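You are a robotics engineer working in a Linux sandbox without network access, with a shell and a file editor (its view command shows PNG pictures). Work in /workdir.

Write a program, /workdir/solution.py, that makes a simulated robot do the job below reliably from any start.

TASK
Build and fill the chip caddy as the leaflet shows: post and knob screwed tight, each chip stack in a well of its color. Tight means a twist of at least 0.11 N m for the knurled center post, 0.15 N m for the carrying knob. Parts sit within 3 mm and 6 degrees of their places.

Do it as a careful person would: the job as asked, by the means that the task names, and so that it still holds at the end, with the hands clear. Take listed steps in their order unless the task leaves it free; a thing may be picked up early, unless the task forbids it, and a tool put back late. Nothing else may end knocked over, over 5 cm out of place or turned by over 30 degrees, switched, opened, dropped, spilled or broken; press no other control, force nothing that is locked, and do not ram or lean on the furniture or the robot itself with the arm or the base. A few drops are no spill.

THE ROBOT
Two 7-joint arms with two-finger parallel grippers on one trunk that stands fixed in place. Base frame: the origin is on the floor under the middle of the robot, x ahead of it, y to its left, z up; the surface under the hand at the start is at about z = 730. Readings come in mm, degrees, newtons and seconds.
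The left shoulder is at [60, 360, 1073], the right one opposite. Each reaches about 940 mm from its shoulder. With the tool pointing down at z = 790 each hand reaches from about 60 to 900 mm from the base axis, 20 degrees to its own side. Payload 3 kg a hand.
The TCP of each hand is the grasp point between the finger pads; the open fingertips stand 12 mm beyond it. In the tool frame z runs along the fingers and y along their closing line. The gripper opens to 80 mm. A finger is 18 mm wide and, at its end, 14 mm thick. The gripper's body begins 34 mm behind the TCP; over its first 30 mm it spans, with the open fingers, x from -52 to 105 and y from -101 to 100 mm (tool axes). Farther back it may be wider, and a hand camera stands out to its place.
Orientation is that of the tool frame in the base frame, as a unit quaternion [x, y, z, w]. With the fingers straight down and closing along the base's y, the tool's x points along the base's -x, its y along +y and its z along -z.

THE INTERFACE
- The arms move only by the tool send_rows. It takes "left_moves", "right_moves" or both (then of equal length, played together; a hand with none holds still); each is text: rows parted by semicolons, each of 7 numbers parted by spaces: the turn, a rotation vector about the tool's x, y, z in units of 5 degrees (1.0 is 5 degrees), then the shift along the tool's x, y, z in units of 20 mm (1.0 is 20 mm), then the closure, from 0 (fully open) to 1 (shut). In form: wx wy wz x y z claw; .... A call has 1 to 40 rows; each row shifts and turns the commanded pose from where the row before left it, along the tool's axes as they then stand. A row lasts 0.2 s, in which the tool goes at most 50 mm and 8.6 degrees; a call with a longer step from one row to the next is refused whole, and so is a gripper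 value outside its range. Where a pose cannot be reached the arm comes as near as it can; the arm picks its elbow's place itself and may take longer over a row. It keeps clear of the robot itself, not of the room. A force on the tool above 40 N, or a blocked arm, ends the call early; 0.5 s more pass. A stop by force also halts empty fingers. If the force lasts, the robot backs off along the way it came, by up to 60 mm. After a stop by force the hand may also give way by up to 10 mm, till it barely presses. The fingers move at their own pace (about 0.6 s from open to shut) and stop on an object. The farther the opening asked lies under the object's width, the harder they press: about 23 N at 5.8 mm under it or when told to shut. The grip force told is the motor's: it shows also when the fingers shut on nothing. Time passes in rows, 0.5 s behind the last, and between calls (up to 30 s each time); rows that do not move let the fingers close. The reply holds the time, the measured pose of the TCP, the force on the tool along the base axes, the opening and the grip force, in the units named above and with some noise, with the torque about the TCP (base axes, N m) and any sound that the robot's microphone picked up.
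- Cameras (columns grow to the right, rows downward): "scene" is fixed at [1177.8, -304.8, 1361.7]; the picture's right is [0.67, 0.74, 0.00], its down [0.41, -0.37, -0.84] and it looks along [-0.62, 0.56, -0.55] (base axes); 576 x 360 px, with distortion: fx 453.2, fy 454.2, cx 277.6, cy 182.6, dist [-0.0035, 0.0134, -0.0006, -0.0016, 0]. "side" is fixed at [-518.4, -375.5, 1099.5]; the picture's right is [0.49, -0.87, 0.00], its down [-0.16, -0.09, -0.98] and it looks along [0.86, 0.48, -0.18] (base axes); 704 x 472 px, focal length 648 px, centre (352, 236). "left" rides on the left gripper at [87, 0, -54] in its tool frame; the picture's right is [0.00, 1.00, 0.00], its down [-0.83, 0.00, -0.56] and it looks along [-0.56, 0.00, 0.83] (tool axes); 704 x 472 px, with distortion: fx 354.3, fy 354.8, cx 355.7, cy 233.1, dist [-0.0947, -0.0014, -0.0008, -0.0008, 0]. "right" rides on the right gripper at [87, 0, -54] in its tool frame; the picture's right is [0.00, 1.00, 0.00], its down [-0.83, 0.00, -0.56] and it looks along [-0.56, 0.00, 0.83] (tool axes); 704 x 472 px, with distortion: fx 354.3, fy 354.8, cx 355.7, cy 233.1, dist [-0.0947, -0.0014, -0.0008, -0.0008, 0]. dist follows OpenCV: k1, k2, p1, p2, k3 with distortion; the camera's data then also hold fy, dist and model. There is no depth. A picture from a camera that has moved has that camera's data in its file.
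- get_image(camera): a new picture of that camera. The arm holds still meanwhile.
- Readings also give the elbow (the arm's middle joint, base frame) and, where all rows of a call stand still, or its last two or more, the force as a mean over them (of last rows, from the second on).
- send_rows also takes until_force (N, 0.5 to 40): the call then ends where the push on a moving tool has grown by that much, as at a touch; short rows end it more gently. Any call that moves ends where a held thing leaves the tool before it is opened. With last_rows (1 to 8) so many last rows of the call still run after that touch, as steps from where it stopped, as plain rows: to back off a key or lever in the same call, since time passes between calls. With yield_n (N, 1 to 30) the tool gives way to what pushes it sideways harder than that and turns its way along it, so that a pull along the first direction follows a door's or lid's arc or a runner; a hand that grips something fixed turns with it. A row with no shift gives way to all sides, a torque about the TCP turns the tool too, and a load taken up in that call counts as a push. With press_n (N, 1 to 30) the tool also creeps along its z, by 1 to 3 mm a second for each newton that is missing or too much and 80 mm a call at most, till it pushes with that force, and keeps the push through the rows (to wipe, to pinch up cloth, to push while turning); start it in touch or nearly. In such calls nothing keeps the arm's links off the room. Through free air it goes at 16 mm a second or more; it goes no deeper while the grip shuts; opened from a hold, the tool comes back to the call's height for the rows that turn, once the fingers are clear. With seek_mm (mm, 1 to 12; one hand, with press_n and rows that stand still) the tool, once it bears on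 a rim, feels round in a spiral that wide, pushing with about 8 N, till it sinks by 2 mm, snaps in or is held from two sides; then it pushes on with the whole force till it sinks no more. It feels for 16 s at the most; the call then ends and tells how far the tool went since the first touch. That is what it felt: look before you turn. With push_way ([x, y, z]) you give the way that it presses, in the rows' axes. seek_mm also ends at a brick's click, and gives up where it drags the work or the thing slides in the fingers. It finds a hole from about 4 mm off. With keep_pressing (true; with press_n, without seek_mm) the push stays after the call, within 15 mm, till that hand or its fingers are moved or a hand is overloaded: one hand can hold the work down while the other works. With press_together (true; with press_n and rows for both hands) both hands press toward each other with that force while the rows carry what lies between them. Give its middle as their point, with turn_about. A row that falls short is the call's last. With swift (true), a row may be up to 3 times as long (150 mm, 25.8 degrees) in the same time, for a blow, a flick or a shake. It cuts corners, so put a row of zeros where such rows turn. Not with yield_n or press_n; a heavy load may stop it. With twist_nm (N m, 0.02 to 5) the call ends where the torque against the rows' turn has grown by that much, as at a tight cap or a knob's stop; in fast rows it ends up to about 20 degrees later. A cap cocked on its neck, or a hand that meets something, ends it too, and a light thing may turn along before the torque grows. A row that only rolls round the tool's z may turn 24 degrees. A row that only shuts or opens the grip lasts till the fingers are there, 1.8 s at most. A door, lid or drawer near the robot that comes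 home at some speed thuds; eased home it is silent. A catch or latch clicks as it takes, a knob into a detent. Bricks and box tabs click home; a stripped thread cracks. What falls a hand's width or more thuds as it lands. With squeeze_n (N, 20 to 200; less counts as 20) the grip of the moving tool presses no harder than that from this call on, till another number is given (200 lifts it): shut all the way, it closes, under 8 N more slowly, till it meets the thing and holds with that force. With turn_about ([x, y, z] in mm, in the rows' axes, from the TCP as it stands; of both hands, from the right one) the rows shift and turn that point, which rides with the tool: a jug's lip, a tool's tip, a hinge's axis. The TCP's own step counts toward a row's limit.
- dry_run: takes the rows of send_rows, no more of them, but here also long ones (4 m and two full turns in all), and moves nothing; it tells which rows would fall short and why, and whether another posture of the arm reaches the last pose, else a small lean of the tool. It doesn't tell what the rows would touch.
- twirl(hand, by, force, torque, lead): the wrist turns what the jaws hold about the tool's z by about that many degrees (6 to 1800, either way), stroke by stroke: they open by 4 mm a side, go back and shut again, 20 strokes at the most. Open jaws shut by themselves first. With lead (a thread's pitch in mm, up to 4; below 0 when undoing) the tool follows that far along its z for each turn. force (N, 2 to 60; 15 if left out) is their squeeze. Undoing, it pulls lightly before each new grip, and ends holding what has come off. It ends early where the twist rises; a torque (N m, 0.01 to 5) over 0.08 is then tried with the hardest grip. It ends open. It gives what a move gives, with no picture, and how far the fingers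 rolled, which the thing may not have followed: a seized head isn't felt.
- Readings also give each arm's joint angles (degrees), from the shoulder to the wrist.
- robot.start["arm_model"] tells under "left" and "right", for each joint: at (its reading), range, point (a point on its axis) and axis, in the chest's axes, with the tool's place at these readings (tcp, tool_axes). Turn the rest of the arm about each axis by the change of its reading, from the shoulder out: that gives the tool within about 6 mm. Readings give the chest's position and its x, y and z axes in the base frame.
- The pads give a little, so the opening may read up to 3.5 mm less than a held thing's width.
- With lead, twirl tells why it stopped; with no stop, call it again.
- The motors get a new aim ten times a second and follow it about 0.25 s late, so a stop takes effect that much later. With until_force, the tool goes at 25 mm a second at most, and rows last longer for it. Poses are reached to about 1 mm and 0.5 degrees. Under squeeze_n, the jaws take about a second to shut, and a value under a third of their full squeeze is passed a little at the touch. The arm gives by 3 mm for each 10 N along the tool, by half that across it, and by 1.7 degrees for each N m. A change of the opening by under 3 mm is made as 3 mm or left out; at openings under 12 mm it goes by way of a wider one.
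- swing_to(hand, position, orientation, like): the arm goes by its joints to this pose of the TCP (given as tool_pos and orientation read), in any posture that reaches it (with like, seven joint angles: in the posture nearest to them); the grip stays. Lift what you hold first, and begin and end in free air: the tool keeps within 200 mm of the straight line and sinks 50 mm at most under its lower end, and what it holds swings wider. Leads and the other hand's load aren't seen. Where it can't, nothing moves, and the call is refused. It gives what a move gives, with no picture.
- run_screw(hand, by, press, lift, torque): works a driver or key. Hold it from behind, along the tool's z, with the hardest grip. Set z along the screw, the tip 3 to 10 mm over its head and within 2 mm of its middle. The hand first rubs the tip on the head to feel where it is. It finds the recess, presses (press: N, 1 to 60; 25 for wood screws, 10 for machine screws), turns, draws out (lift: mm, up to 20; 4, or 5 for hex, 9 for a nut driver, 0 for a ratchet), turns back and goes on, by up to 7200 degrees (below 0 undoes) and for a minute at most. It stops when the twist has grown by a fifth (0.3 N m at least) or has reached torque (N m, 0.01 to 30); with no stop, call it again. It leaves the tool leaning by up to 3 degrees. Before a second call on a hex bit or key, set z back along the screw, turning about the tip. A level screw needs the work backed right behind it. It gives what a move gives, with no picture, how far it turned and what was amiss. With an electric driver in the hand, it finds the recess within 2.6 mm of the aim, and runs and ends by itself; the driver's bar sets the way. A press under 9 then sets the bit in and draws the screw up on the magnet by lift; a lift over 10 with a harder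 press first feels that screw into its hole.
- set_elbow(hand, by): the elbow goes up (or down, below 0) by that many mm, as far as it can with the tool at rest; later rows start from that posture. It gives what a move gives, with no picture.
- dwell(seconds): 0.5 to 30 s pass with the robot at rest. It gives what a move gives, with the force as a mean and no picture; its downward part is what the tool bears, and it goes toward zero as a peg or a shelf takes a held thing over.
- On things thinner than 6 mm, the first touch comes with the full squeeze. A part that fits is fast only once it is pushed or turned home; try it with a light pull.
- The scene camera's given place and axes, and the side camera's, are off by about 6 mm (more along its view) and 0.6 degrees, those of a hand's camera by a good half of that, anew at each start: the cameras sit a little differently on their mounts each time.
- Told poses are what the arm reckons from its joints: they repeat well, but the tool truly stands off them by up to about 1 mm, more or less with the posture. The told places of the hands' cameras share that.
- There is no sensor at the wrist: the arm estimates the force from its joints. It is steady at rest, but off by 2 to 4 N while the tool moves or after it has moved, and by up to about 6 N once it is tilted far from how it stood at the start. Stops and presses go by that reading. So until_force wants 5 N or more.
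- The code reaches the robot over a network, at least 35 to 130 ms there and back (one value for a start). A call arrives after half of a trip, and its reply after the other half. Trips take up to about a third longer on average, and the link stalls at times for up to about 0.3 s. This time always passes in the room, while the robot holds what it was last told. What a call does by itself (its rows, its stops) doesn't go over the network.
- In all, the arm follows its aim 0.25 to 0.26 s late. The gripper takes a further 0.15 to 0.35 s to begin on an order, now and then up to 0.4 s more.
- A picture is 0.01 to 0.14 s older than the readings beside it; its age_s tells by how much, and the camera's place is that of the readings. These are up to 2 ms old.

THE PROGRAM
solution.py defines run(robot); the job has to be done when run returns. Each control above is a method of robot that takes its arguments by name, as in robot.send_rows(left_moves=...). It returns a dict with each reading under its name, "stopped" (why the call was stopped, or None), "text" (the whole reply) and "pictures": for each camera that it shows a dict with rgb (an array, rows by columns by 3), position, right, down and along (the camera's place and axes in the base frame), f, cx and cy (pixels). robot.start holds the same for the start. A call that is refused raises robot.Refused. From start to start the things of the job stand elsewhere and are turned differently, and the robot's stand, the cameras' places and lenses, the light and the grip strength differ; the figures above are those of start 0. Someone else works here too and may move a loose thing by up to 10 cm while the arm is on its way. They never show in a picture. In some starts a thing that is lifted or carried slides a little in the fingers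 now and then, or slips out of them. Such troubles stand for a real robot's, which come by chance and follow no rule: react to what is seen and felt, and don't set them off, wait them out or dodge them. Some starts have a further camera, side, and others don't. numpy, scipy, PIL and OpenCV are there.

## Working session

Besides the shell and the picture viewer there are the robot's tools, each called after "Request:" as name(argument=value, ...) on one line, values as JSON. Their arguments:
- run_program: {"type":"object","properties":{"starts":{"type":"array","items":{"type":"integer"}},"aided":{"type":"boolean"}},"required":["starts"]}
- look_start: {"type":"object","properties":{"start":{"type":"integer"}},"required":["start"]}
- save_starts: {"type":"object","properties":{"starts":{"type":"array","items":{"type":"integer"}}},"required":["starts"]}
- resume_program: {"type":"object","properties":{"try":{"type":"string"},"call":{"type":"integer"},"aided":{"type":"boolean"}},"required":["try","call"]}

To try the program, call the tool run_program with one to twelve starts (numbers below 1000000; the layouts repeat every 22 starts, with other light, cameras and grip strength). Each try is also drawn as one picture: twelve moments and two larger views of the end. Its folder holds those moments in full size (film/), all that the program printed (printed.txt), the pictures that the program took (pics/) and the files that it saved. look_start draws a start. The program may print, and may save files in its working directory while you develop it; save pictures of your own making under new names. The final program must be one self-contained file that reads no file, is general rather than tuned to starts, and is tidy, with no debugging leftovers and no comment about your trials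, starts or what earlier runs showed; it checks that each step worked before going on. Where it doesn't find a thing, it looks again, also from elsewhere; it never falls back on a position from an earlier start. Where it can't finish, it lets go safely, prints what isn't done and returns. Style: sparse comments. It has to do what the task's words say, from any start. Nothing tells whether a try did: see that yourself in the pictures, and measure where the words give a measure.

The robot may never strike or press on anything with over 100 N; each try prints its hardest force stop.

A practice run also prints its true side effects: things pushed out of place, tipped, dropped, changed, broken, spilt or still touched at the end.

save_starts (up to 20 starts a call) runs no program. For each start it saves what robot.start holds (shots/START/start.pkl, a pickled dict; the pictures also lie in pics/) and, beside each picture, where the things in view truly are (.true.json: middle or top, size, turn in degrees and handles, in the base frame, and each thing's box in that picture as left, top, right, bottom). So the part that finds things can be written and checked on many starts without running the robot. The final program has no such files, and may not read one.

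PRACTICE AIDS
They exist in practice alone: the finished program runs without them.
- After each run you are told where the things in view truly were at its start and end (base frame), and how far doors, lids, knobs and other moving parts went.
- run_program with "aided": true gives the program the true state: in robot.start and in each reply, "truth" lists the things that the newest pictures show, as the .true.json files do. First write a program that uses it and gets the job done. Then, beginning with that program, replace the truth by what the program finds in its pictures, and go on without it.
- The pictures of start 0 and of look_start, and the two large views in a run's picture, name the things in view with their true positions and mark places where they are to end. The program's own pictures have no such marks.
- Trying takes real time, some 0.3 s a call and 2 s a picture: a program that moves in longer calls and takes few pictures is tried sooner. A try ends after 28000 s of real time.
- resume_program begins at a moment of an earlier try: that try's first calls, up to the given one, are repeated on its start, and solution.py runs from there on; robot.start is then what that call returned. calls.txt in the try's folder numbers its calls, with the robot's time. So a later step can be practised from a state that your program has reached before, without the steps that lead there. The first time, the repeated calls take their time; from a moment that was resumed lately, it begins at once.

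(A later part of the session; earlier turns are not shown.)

```bash
cd /workdir && ls -la src dev && wc -l src/*.py && cat src/00_head.py src/10_shapes.py
```

```text
dev:
total 72996
drwxr-xr-x 3 agent agent    4096 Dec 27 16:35 .
drwxr-xr-x 9 agent agent    4096 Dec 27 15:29 ..
drwxr-xr-x 2 agent agent    4096 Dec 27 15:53 __pycache__
-rw-r--r-- 1 agent agent     215 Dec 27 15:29 build.py
-rw-r--r-- 1 agent agent    4962 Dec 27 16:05 calib.pkl
-rw-r--r-- 1 agent agent    1558 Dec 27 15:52 devtools.py
-rw-r--r-- 1 agent agent    3186 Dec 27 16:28 found25.pkl
-rw-r--r-- 1 agent agent    3186 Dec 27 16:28 found26.pkl
-rw-r--r-- 1 agent agent    3186 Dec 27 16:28 found27.pkl
-rw-r--r-- 1 agent agent    3186 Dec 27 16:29 found30.pkl
-rw-r--r-- 1 agent agent    3186 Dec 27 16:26 found36.pkl
-rw-r--r-- 1 agent agent    3186 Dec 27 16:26 found37.pkl
-rw-r--r-- 1 agent agent    3186 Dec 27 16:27 found39.pkl
-rw-r--r-- 1 agent agent    3186 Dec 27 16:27 found40.pkl
-rw-r--r-- 1 agent agent    3186 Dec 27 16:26 found41.pkl
-rw-r--r-- 1 agent agent    3186 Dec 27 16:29 found42.pkl
-rw-r--r-- 1 agent agent   51381 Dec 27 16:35 lib.py
-rw-r--r-- 1 agent agent    3606 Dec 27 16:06 load.py
-rw-r--r-- 1 agent agent    2330 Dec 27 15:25 m1.py
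-rw-r--r-- 1 agent agent    3655 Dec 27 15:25 m2.py
-rw-r--r-- 1 agent agent    2638 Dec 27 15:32 m2lib.py
-rw-r--r-- 1 agent agent    1118 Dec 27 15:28 m3.py
-rw-r--r-- 1 agent agent    2814 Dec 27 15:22 meas.py
-rw-r--r-- 1 agent agent     844 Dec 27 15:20 mont.py
-rw-r--r-- 1 agent agent    1020 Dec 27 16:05 t_base.py
-rw-r--r-- 1 agent agent     188 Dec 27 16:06 t_cls.py
-rw-r--r-- 1 agent agent    1874 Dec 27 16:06 t_col.py
-rw-r--r-- 1 agent agent     999 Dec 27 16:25 t_dbg.py
-rw-r--r-- 1 agent agent    2412 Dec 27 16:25 t_find.py
-rw-r--r-- 1 agent agent     699 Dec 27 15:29 t_ik.py
-rw-r--r-- 1 agent agent     836 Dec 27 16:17 t_one.py
-rw-r--r-- 1 agent agent    1820 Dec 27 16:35 t_plan.py
-rw-r--r-- 1 agent agent     223 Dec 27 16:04 t_show.py
-rw-r--r-- 1 agent agent    1322 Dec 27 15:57 t_sweep.py
-rw-r--r-- 1 agent agent 7451432 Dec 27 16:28 ter25.pkl
-rw-r--r-- 1 agent agent 7451432 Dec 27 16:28 ter26.pkl
-rw-r--r-- 1 agent agent 7451432 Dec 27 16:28 ter27.pkl
-rw-r--r-- 1 agent agent 7451432 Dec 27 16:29 ter30.pkl
-rw-r--r-- 1 agent agent 7451432 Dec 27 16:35 ter36.pkl
-rw-r--r-- 1 agent agent 7451432 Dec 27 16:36 ter37.pkl
-rw-r--r-- 1 agent agent 7451432 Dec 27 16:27 ter39.pkl
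-rw-r--r-- 1 agent agent 7451432 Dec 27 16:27 ter40.pkl
-rw-r--r-- 1 agent agent 7451432 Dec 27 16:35 ter41.pkl
-rw-r--r-- 1 agent agent 7451432 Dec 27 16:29 ter42.pkl
-rw-r--r-- 1 agent agent    5179 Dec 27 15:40 x0.py

src:
total 76
drwxr-xr-x 2 agent agent  4096 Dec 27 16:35 .
drwxr-xr-x 9 agent agent  4096 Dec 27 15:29 ..
-rw-r--r-- 1 agent agent  2819 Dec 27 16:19 00_head.py
-rw-r--r-- 1 agent agent  7771 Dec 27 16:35 10_shapes.py
-rw-r--r-- 1 agent agent  4463 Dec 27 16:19 20_view.py
-rw-r--r-- 1 agent agent  5147 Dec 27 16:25 25_fit.py
-rw-r--r-- 1 agent agent  3677 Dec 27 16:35 30_linkage.py
-rw-r--r-- 1 agent agent  2984 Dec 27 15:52 40_arm.py
-rw-r--r-- 1 agent agent 10165 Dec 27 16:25 50_find.py
-rw-r--r-- 1 agent agent  6035 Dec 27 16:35 55_relief.py
-rw-r--r-- 1 agent agent  8304 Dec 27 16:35 60_plan.py
  101 src/00_head.py
  165 src/10_shapes.py
   97 src/20_view.py
  100 src/25_fit.py
   66 src/30_linkage.py
   72 src/40_arm.py
  190 src/50_find.py
  100 src/55_relief.py
  149 src/60_plan.py
 1040 total
"""Builds and fills the chip caddy: post, pillars, guide plate, decks, chip stacks, knob.

Lengths are in mm and angles in degrees; poses are 4x4 matrices in the robot's base frame.
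"""
import itertools
from functools import cached_property

import cv2
import numpy as np
from scipy.ndimage import gaussian_filter
from scipy.spatial import cKDTree
from scipy.spatial.transform import Rotation

X, Y, UP = np.eye(3)
TABLE = np.array([[180.0, -300.0], [1040.0, 560.0]])  # corners of the area that is searched


class Trouble(Exception):
    """A step did not work out as planned."""


# ---------------------------------------------------------------- geometry

def unit(v):
    v = np.asarray(v, float)
    return v / np.maximum(np.linalg.norm(v, axis=-1, keepdims=True), 1e-12)


def rotation(vector):
    return Rotation.from_rotvec(vector, degrees=True).as_matrix()


def rotation_vector(R):
    return Rotation.from_matrix(R).as_rotvec(degrees=True)


def turn(axis, angle):
    return rotation(np.multiply.outer(angle, axis))


def pose(R=np.eye(3), p=(0, 0, 0)):
    R, p = np.asarray(R, float), np.asarray(p, float)
    T = np.zeros(np.broadcast_shapes(R.shape[:-2], p.shape[:-1]) + (4, 4))
    T[..., :3, :3], T[..., :3, 3], T[..., 3, 3] = R, p, 1
    return T


def inverse(T):
    R = np.swapaxes(T[..., :3, :3], -1, -2)
    return pose(R, -(R @ T[..., :3, 3:])[..., 0])


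def carry(T, points):
    return points @ np.swapaxes(T[..., :3, :3], -1, -2) + T[..., None, :3, 3]


def moved(T, shift):
    return pose(T[..., :3, :3], T[..., :3, 3] + shift)


def apart(A, B):
    return (np.linalg.norm(A[:3, 3] - B[:3, 3]),
            np.linalg.norm(rotation_vector(A[:3, :3].T @ B[:3, :3])))


def angle(a, b):
    return np.degrees(np.arccos(np.clip(np.sum(unit(a) * unit(b), -1), -1, 1)))


def angle_about(axis, a, b):
    return np.degrees(np.arctan2(np.cross(a, b) @ axis, np.sum(a * b, -1) - (a @ axis) * (b @ axis)))


def along(z, x=None):
    """A rotation with the given z axis and its x axis near the given direction."""
    z = unit(z)
    if x is None:
        x = np.where(np.abs(z[..., 2:]) > 0.8, X, UP)
    y = unit(np.cross(z, x))
    return np.stack([np.cross(y, z), y, np.broadcast_to(z, y.shape)], -1)


def between(A, B, share):
    swing = rotation_vector(A[:3, :3].T @ B[:3, :3])
    return pose(A[:3, :3] @ turn(swing, share), A[:3, 3] + np.multiply.outer(share, B[:3, 3] - A[:3, 3]))


def grid(*axes):
    return np.stack(np.meshgrid(*axes, indexing="ij"), -1).reshape(-1, len(axes)).astype(float)


def span(low, high, step):
    return np.linspace(low, high, int(np.ceil(abs(high - low) / step)) + 1)


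def circle(count, phase=0.0):
    a = np.radians(phase + np.arange(count) * 360 / count)
    return np.stack([np.cos(a), np.sin(a), 0 * a], -1)


DOWN = np.diag([-1.0, 1.0, -1.0])
# ---------------------------------------------------------------- shapes of the parts

def rod(radius, low, high, at=(0, 0)):
    return [at[0], at[1], low, high, radius, 0]


def block(half_x, half_y, low, high, at=(0, 0)):
    return [at[0], at[1], low, high, half_x, half_y]


def crossings(solids, origin, rays):
    """Where rays enter and leave the side walls, and the end planes, of upright rods and blocks."""
    x, y, low, high, half_x, half_y = solids.T
    dx, dy, dz = np.where(np.abs(rays) < 1e-9, 1e-9, rays).T[..., None]
    x, y = x - origin[0], y - origin[1]
    a, b = dx * dx + dy * dy, x * dx + y * dy
    root = np.sqrt(np.maximum(b * b - a * (x * x + y * y - half_x * half_x), 0))
    enter, leave = (b - root) / a, (b + root) / a
    if half_y.any():
        wide, deep = half_x / np.abs(dx), half_y / np.abs(dy)
        enter = np.where(half_y > 0, np.maximum(x / dx - wide, y / dy - deep), enter)
        leave = np.where(half_y > 0, np.minimum(x / dx + wide, y / dy + deep), leave)
    bottom, top = (low - origin[2]) / dz, (high - origin[2]) / dz
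    return enter, leave, np.minimum(bottom, top), np.maximum(bottom, top)


def rims(solid, step):
    """Points on the sharp edges of a solid, with the edges' directions."""
    x, y, low, high, half_x, half_y = solid
    if not half_y:
        ring = circle(int(np.clip(6.3 * half_x / step, 16, 120)))
        return [np.c_[ring * half_x + (x, y, z), np.cross(UP, ring)] for z in (low, high)]
    half, lines = np.array([half_x, half_y, (high - low) / 2]), []
    for k, way in enumerate(np.eye(3)):
        points = grid(*[span(1.5 - h, h - 1.5, step) if i == k else (-h, h) for i, h in enumerate(half)])
        lines.append(np.c_[points + (x, y, (low + high) / 2), np.tile(way, (len(points), 1))])
    return lines


def filling(solid, step):
    """Points all through a solid, its faces included."""
    x, y, low, high, half_x, half_y = solid
    if half_y:
        flat = grid(span(-half_x, half_x, step), span(-half_y, half_y, step), [0])
    else:
        flat = np.concatenate([r * circle(int(6.3 * r / step) + 1) for r in span(0, half_x, step)])
    return np.concatenate([flat + (x, y, z) for z in span(low, high, step)])


class Shape:
    """A union of upright rods and blocks, less some holes; z is the part's own axis."""

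    def __init__(self, solids, holes=(), step=3.0):
        self.solids, self.holes, self.step = np.array(solids, float), np.array(holes, float), step
        self.edges = np.concatenate([edge for solid in (*solids, *holes) for edge in rims(solid, step)])
        self.low, self.high = self.solids[:, 2].min(), self.solids[:, 3].max()
        self.middle = UP * (self.low + self.high) / 2
        self.reversal = pose(turn(X, 180), 2 * self.middle)
        self.radius = np.hypot(*self.edges[:, :2].T).max()
        self.size = np.linalg.norm(self.edges[:, :3] - self.middle, axis=1).max()

    @cached_property
    def body(self):
        """Points close together on and near the surface."""
        points = np.concatenate([filling(solid, 1.4) for solid in self.solids])
        return points[self.distance(points).min(1) > -1]

    def distance(self, points):
        """How far each point lies outside each solid; below zero within it."""
        x, y, low, high, half_x, half_y = self.solids.T
        x, y, z = np.abs(points[..., :1] - x), np.abs(points[..., 1:2] - y), points[..., 2:]
        aside = np.where(half_y > 0, np.maximum(x - half_x, y - half_y), np.hypot(x, y) - half_x)
        return np.maximum(aside, np.maximum(low - z, z - high))

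    def hit(self, origin, rays):
        """How far along each ray the shape is met."""
        enter, leave, first, last = crossings(self.solids, origin, rays)
        enter = np.maximum(enter, first)
        reach = np.where((enter < np.minimum(leave, last)) & (enter > 0), enter, np.inf).min(1)
        if len(self.holes):
            enter, leave, first, last = crossings(self.holes, origin, rays)
            reach[((enter < first) & (last < leave) & (reach[:, None] > first - 1e-6)).any(1)] = np.inf
        return reach

    def outline(self, eye):
        """Points of the silhouette as seen from the eye, and the directions that lead out of it."""
        edges = [self.edges]
        for x, y, low, high, radius, _ in self.solids[self.solids[:, 5] == 0]:
            toward = np.arctan2(eye[1] - y, eye[0] - x)
            aside = np.arccos(radius / max(np.hypot(eye[0] - x, eye[1] - y), radius))
            for a in (toward - aside, toward + aside):
                limb = grid([x + radius * np.cos(a)], [y + radius * np.sin(a)],
                            span(low + 0.7, high - 0.7, self.step * 0.7))
                edges.append(np.c_[limb, np.tile(UP, (len(limb), 1))])
        points, tangents = np.hsplit(np.concatenate(edges), 2)
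        across = unit(np.cross(points - eye, tangents))
        ahead, behind = (np.isfinite(self.hit(eye, points - eye + side * across)) for side in (0.2, -0.2))
        return points[ahead != behind], np.where(behind[:, None], across, -across)[ahead != behind]


WELLS = list(zip(["white", "red", "green", "blue"] * 2, 78 * circle(8)))
SOCKETS = 95 * circle(4, 22.5)
POCKETS = 29.7 * circle(2, 90)
MAT, BASE_HEIGHT, WELL_DEPTH, POCKET_DEPTH, PEG, PILLAR_BODY = 9.0, 20.0, 8.4, 8.4, 8.0, 35.0

BASE = Shape([rod(108, -BASE_HEIGHT, 0), rod(3.7, 0, 13)],
             [rod(20.4, -WELL_DEPTH, 0, at) for _, at in WELLS], step=4)
PLATE = Shape([rod(107.5, 0, 5), rod(11, 5, 24)],
              [rod(20.7, 0, 5, at) for _, at in WELLS] + [rod(4.5, 0, 5, at) for at in SOCKETS]
              + [block(30.5, 10.2, 0, 5, at) for at in POCKETS], step=5)
POST = Shape([rod(11.7, 0, 34.5), rod(3.8, 34.5, 69)], step=2)
PILLAR = Shape([rod(3.75, 0, PEG), rod(6.75, PEG, PEG + PILLAR_BODY), rod(3.75, PEG + PILLAR_BODY, 51)], step=1.6)
KNOB = Shape([rod(10.7, 0, 13), rod(7.5, 13, 41), rod(14, 42.5, 46), rod(18.7, 46, 61), rod(13, 61, 64)], step=2)
STACK = Shape([rod(19.5, 0, 83)])
DECK = Shape([block(29, 9, 0, 89)])

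# Sections of a finger along the tool's z: z, half width, inner and outer face from the half opening.
FINGER = [(12, 9, 0, 14), (-5, 9, 0, 14), (-23, 11, 8, 25), (-36, 14, 4, 30)]


class Part:
    """A part of the caddy, where it was last seen."""

    def __init__(self, name, place):
        self.name, self.place = name, place
        self.shape, self.materials = KINDS[name][:2]
        self.seated, self.quality = False, 0.0

    @property
    def centre(self):
        return carry(self.place, self.shape.middle[None])[0]

    @property
    def tilt(self):
        return angle(self.place[:3, 2], UP)

    @property
    def lowest(self):
        return carry(self.place, self.shape.edges[:, :3])[:, 2].min()

    @property
    def body(self):
        return carry(self.place, self.shape.body)

    @property
    def reversible(self):
        return self.shape in (PILLAR, STACK, DECK)

    def put_upright(self):
        """Names the lower end of a part whose ends are alike its foot."""
        if self.reversible and self.tilt > 140:
            self.place = self.place @ self.shape.reversal

    def distance(self, points):
        return self.shape.distance(carry(inverse(self.place), points)).min(-1)

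    def overlaps(self, other):
        return np.mean(other.distance(self.body[::23]) < -1.5) > 0.08


# Shape, the material of each of its solids, and how many there are.
KINDS = {"base": (BASE, ["wood", "brass"], 1), "plate": (PLATE, ["black"] * 2, 1),
         **{f"{colour} stack": (STACK, [colour], 2) for colour in ("red", "green", "blue", "white")},
         "deck": (DECK, ["purple"], 2), "knob": (KNOB, ["brass"] * 2 + ["wood"] * 3, 1),
         "post": (POST, ["brass"] * 2, 1), "pillar": (PILLAR, ["brass"] * 3, 4)}
```

```bash
cd /workdir && cat src/20_view.py src/25_fit.py src/30_linkage.py src/40_arm.py
```

```text
# ---------------------------------------------------------------- pictures

def ramp(value, zero, one):
    return np.clip((value - zero) / (one - zero), 0, 1)


def disc(radius):
    x, y = np.ogrid[-int(radius):int(radius) + 1, -int(radius):int(radius) + 1]
    return (np.hypot(x, y) <= radius + 0.3).astype(np.uint8)


def camera_pose(picture):
    axes = np.array([picture["right"], picture["down"], picture["along"]]).T
    return pose(Rotation.from_matrix(axes).as_matrix(), picture["position"])


class View:
    """One picture of a hand camera, with the place it was taken from."""

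    def __init__(self, picture, arm):
        self.arm, self.opening = arm, arm.opening
        self.rgb = np.ascontiguousarray(picture["rgb"], np.uint8)
        self.told = camera_pose(picture)
        self.tool = self.told @ inverse(arm.camera)
        self.focal = np.array([picture["f"], picture.get("fy", picture["f"])])
        self.centre = np.array([picture["cx"], picture["cy"]])
        self.lens = np.array(picture.get("dist", np.zeros(5)), float)
        self.mask_fingers()

    @cached_property
    def smooth(self):
        return cv2.GaussianBlur(self.rgb.astype(np.float32), (0, 0), 0.6)

    @cached_property
    def materials(self):
        """For each material, how much each pixel looks like it, from 0 to 1."""
        light = np.log(self.smooth * (180 / self.arm.white).astype(np.float32) + 10)
        level, red, blue = light.mean(2), light[..., 0] - light[..., 1], light[..., 2] - light[..., 1]
        hue, strength = np.degrees(np.arctan2(blue, red)), np.hypot(red, blue)

        def tinted(middle, width, least):
            off = np.abs((hue - middle + 180) % 360 - 180)
            return ramp(off, 1.3 * width, 0.8 * width) * ramp(strength, 0.75 * least, 1.25 * least)

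        def blur(image, size):
            return cv2.GaussianBlur(image, (0, 0), size)

        def closed(image, size):
            return cv2.morphologyEx(image, cv2.MORPH_CLOSE, disc(size))

        def opened(image, size):
            return cv2.morphologyEx(image, cv2.MORPH_OPEN, disc(size))

        spotted = ramp(opened(closed(np.abs(blur(level, 0.5) - blur(level, 2)), 3), 5), 0.012, 0.03)
        neutral = ramp(np.hypot(blur(red, 1) + 0.03, blur(blue, 1) - 0.03), 0.17, 0.12)
        return {"brass": tinted(-74, 16, 0.44), "wood": tinted(-38, 17, 0.18) * ramp(level, 5.1, 4.8),
                "black": ramp(level, 4.85, 4.6) * ramp(strength, 0.2, 0.13),
                "purple": closed(opened(tinted(78, 18, 0.1), 1) * ramp(level, 4.3, 4.6), 5),
                "red": closed(tinted(0, 16, 0.18), 5) * closed(spotted, 12),
                "green": closed(tinted(-143, 22, 0.15), 5),
                "blue": closed(tinted(115, 15, 0.22), 5),
                "white": opened(closed(neutral * np.maximum(spotted * ramp(blur(level, 2), 4.5, 4.8),
                                                            ramp(level, 5.4, 5.55)), 2), 5),
                "mat": tinted(-69, 15, 0.13) * ramp(strength, 0.42, 0.34) * ramp(level, 4.3, 4.6),
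                "table": tinted(155, 30, 0.055) * ramp(strength, 0.2, 0.16) * ramp(level, 4.3, 4.6)}

    def mask_fingers(self):
        """Marks the pixels that show the room."""
        mask = np.zeros(self.rgb.shape[:2], np.float32)
        mask[5:-12, 5:-5] = 1
        for side in (1, -1):
            for upper, lower in zip(FINGER, FINGER[1:]):
                corners = [(x, side * (self.opening / 2 + y), z) for z, half, inner, outer in (upper, lower)
                           for x in (-half, half) for y in (inner, outer)]
                cv2.fillConvexPoly(mask, self.hull(carry(self.tool, np.array(corners))), 0)
        self.open = cv2.erode(mask, np.ones((7, 7)))

    @property
    def place(self):
        return self.told @ self.arm.mount

    @property
    def eye(self):
        return self.place[:3, 3]

    def project(self, points):
        place = self.place
        q = (points - place[:3, 3]) @ place[:3, :3]
        depth = np.maximum(q[..., 2], 1e-3)
        x, y = np.clip(q[..., 0] / depth, -1.5, 1.5), np.clip(q[..., 1] / depth, -1.0, 1.0)
        k1, k2, p1, p2, k3 = self.lens
        r = x * x + y * y
        bulge = 1 + r * (k1 + r * (k2 + r * k3)) + 2 * (p1 * y + p2 * x)
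        return np.stack([x * bulge + p2 * r, y * bulge + p1 * r], -1) * self.focal + self.centre

    def hull(self, points):
        return cv2.convexHull(np.rint(self.project(points)).astype(np.int32))
# ---------------------------------------------------------------- fitting shapes to pictures

def sample(image, pixels, outside=0):
    flat = np.reshape(pixels, (-1, 1, 2)) if np.ndim(pixels) != 3 else pixels
    found = cv2.remap(image, flat.astype(np.float32), None, cv2.INTER_LINEAR, borderValue=outside)
    return found.reshape(np.shape(pixels)[:-1] + image.shape[2:])


def likeness(colours, inside, outside):
    """For each colour, how much more it is found among the inside samples than the outside ones."""
    light = np.log(colours + 10)
    features = np.stack([light.mean(-1) * 5 - 11, (light[..., 0] - light[..., 1]) * 12 + 12,
                         (light[..., 2] - light[..., 1]) * 12 + 12])
    bins = np.ravel_multi_index(tuple(features.astype(int)), (18, 26, 26), mode="clip")
    ours, theirs = (gaussian_filter(np.bincount(bins[:, chosen].ravel(), minlength=18 * 26 * 26)
                                    .reshape(18, 26, 26) / chosen.sum(), 0.6).ravel()[bins]
                    for chosen in (inside, outside))
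    return (ours + 0.01) / (ours + theirs + 0.02)


def unhidden(view, points, others, size):
    """Which points of a part of this size the view shows, with the other parts in the way."""
    eye, seen = view.eye, sample(view.open, view.project(points)) > 0.99
    sight = unit(points.mean(0) - eye)
    for other in others:
        offset = other.centre - eye
        if np.linalg.norm(offset - (offset @ sight) * sight) < other.shape.size + size:
            back = inverse(other.place)
            seen &= other.shape.hit(carry(back, eye[None])[0], (points - eye) @ back[:3, :3].T) > 0.995
    return seen


def trace(view, shape, place, others, reach):
    """Finds the shape's border in a picture, within reach of where it is expected."""
    points, outward = shape.outline(carry(inverse(place), view.eye[None])[0])
    world = carry(place, points)
    pixels = view.project(world)
    seen = unhidden(view, world, others, shape.size)
    if seen.sum() < 12:
        return None
    points, pixels = points[seen], pixels[seen]
    normals = view.project(world[seen] + 0.2 * outward[seen] @ place[:3, :3].T) - pixels
    scale = np.median(np.linalg.norm(normals, axis=1)) / 0.2
    normals = unit(normals)

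    step = max(reach * scale, 1.8) / 8
    offsets = np.arange(-16, 17) * step
    colours = sample(view.smooth, pixels[:, None] + normals[:, None] * offsets[:, None])
    depth = min(16 * step, 1.5 * shape.radius * scale)
    total = np.cumsum(likeness(colours, (offsets < -2 * step) & (offsets >= -max(depth, 4 * step)),
                               offsets > 2 * step), 1)
    at = np.arange(8, 25)
    fall = (total[:, at - 1] - total[:, at - 8] - total[:, at + 7] + total[:, at]) / 7
    slope = np.linalg.norm(colours[:, at + 1] - colours[:, at - 1], axis=2)
    slope /= slope.max(1, keepdims=True) + 4 * step
    merit = (np.maximum(fall, 0) + 0.08) * slope * np.exp(-0.5 * ((at - 16) / 10) ** 2)
    best = np.arange(len(points)), merit.argmax(1)
    found = pixels + normals * offsets[at][best[1], None]
    return view, points, found, normals, np.clip(fall[best] * 2.5, 0, 1) * slope[best], scale


def fit(shape, start, views, spread, others=(), reaches=(4, 2.5, 1.5, 1, 1), axes=np.eye(3), arm=None):
    """Refines a shape's pose from its outline; tells the pose and what share of the outline agrees.

    The spread (three shifts, three turns, in the given axes) says how far the start may be off.
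    With an arm given, the mount of its camera is refined too.
    """
    frame = pose(axes, carry(start, shape.middle[None])[0])
    mount = arm.mount if arm else None
    spread = np.r_[0.3, spread, [4, 4, 4, 0.5, 0.5, 0.5] if arm else []]

    def arrange(x):
        if arm:
            arm.mount = mount @ pose(rotation(x[10:13]), x[7:10])
        return frame @ pose(rotation(x[4:7]), x[1:4]) @ inverse(frame) @ start

    def misses(x):
        place = arrange(x)
        return np.concatenate([np.sum((view.project(carry(place, points)) - found) * normals, 1) + x[0]
                               for view, points, found, normals, _, _ in traces])

    x = np.zeros(len(spread))
    for reach in reaches:
        place = arrange(x)
        traces = [t for t in (trace(view, shape, place, others, reach) for view in views) if t]
        if not traces:
            return arrange(x * 0), 0.0
        trust = np.concatenate([t[4] for t in traces])
        scale = np.concatenate([np.full(len(t[4]), t[5]) for t in traces])
        miss = misses(x)
        slopes = np.stack([(misses(x + 0.01 * nudge) - miss) / 0.01 for nudge in np.eye(len(x))], 1)
        change = np.zeros(len(x))
        for share in (1, 0.5, 0.25):
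            blur = np.maximum(share * reach * scale, 0.6)
            weights = 0.5 * trust / (1 + ((miss + slopes @ change) / blur) ** 2)
            change = np.linalg.solve(slopes.T * weights @ slopes + np.diag(spread ** -2.0),
                                     -slopes.T * weights @ miss - x / spread ** 2)
        x += change
    close = np.abs(misses(x)) < np.maximum(1.2, 0.6 * scale)
    return arrange(x), float(np.mean(trust * close))
# ---------------------------------------------------------------- arm kinematics

def two_turns(first, second, start, end):
    """Both pairs of turns about two crossed axes that bring start to end."""
    a, b = end @ first, start @ second
    rest = np.sum(start * start, -1) - a * a - b * b
    height = np.sqrt(np.where(rest > 0, rest, np.nan))
    middle = np.outer(a, first) + np.outer(b, second)
    for sign in (1, -1):
        via = middle + sign * np.outer(height, unit(np.cross(first, second)))
        yield angle_about(first, via, end), angle_about(second, start, via)


class Linkage:
    """Forward and inverse kinematics of one arm."""

    def __init__(self, model, chest):
        self.rest = np.array(model["at"])
        self.low, self.high = np.array(model["range"]).T
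        self.point = carry(chest, np.array(model["point"]))
        self.axis = unit(np.array(model["axis"]) @ chest[:3, :3].T)
        self.home = chest @ pose(np.array(model["tool_axes"]).T, model["tcp"])
        self.shoulder = self.point[0]

    def joint(self, k, change):
        cross = np.cross(np.eye(3), self.axis[k])
        rate = pose(cross, -cross @ self.point[k]) - pose(np.zeros((3, 3)))
        change = np.radians(np.nan_to_num(change))[:, None, None]
        return np.eye(4) + np.sin(change) * rate + (1 - np.cos(change)) * (rate @ rate)

    def forward(self, joints):
        """Tool poses, and points along the forearm and the wrist, from the elbow on."""
        T, places = np.eye(4), []
        for k in range(7):
            T = T @ self.joint(k, joints[:, k] - self.rest[k])
            if k in (3, 5):
                places.append(carry(T, self.point[k:k + 1])[:, 0])
        tool = T @ self.home
        elbow, wrist = places
        forearm = [elbow + share * (wrist - elbow) for share in (0, 0.4, 0.7, 0.85, 1)]
        return tool, np.stack(forearm + [tool[:, :3, 3] - back * tool[:, :3, 2] for back in (150, 210, 250)], 1)

    def postures(self, tools, step=6.0):
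        """Joint angles in range that reach the tool poses, over steps of the last joint, and the pose of each."""
        turns = np.arange(self.low[6], self.high[6], step) - self.rest[6]
        M = (tools @ inverse(self.home))[:, None] @ self.joint(6, -turns)
        shoulder, elbow, wrist = self.point[[0, 3, 5]]
        upper, fore = shoulder - elbow, wrist - elbow
        reach = np.linalg.norm(carry(M, wrist[None])[..., 0, :] - shoulder, axis=-1)
        cosine = (upper @ upper + fore @ fore - reach ** 2) / (2 * np.linalg.norm(upper) * np.linalg.norm(fore))
        which, column = np.nonzero(np.abs(cosine) < 1)
        last, M = turns[column], M[which, column]
        bend = angle_about(self.axis[3], fore, upper) - np.degrees(np.arccos(cosine[which, column]))
        start = carry(inverse(M), shoulder[None])[:, 0] - wrist
        end = carry(self.joint(3, -bend), shoulder[None])[:, 0] - wrist
        found = []
        for twist, nod in two_turns(self.axis[4], self.axis[5], start, end):
            R = (M @ self.joint(5, -nod) @ self.joint(4, -twist) @ self.joint(3, -bend))[:, :3, :3]
            spine = np.tile(self.axis[2], (len(R), 1))
            for pan, lift in two_turns(self.axis[0], self.axis[1], spine, R @ self.axis[2]):
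                left = (self.joint(1, -lift) @ self.joint(0, -pan))[:, :3, :3] @ R
                roll = angle_about(self.axis[2], self.axis[3], left @ self.axis[3])
                found.append(np.stack([pan, lift, roll, bend, twist, nod, last], 1))
        joints = self.low + (np.concatenate(found) + self.rest - self.low) % 360
        good = (joints <= self.high).all(1)
        return joints[good], np.tile(which, 4)[good]
# ---------------------------------------------------------------- arm control

class Arm:
    """One arm with its gripper and camera; the readings are shared by both arms."""

    def __init__(self, robot, side, readings):
        self.robot, self.side, self.readings = robot, side, readings
        chest = pose(np.array(readings["chest axes"]).T, readings["chest position"])
        self.linkage = Linkage(readings["arm_model"][side], chest)
        self.camera = inverse(self.pose) @ camera_pose(readings["pictures"][side])
        self.mount = np.eye(4)
        self.claw = 0.0

    def reading(self, name):
        return self.readings[f"{self.side}_{name}"]

    @property
    def pose(self):
        return pose(Rotation.from_quat(self.reading("orientation")).as_matrix(), self.reading("tool_pos"))

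    @property
    def joints(self):
        return np.array(self.reading("joint angles"))

    @property
    def opening(self):
        return self.reading("grip_width")

    def call(self, control, **arguments):
        try:
            reply = getattr(self.robot, control)(**arguments)
        except self.robot.Refused as reason:
            raise Trouble(f"{control} was refused: {reason}")
        self.readings.update(reply)
        return reply.get("stopped")

    def send(self, rows, **options):
        """Plays the rows; tells why they were stopped, if they were."""
        for first in range(0, len(rows), 40):
            text = ";".join(" ".join(f"{v:.5f}" for v in (*row, self.claw)) for row in rows[first:first + 40])
            stopped = self.call("send_rows", **{f"{self.side}_moves": text}, **options)
            if stopped:
                return stopped
        return None

    def move(self, goal, step=45.0, **options):
        start = self.pose
        distance, swing = apart(start, goal)
        count = int(max(distance / step, swing / 8)) + 1
        path = between(start, goal, np.arange(count + 1) / count)
        steps = inverse(path[:-1]) @ path[1:]
        return self.send(np.c_[rotation_vector(steps[:, :3, :3]) / 5, steps[:, :3, 3] / 20], **options)

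    def hold(self, rows=1, **options):
        return self.send(np.zeros((rows, 6)), **options)

    def open_to(self, width, **options):
        self.claw = float(np.clip(1 - width / 80, 0, 1))
        return self.hold(**options)

    def swing(self, goal, joints):
        return self.call("swing_to", hand=self.side, position=goal[:3, 3].tolist(),
                         orientation=Rotation.from_matrix(goal[:3, :3]).as_quat().tolist(), like=joints.tolist())

    def picture(self):
        self.call("get_image", camera=self.side)
        return View(self.readings["pictures"][self.side], self)

    def aimed(self, eye, target, heading):
        """The tool pose that puts the camera at the eye, with the fingers toward the heading."""
        R = along(np.subtract(target, eye), np.cross(heading, np.subtract(target, eye)))
        return pose(R, eye) @ inverse(self.camera)
```

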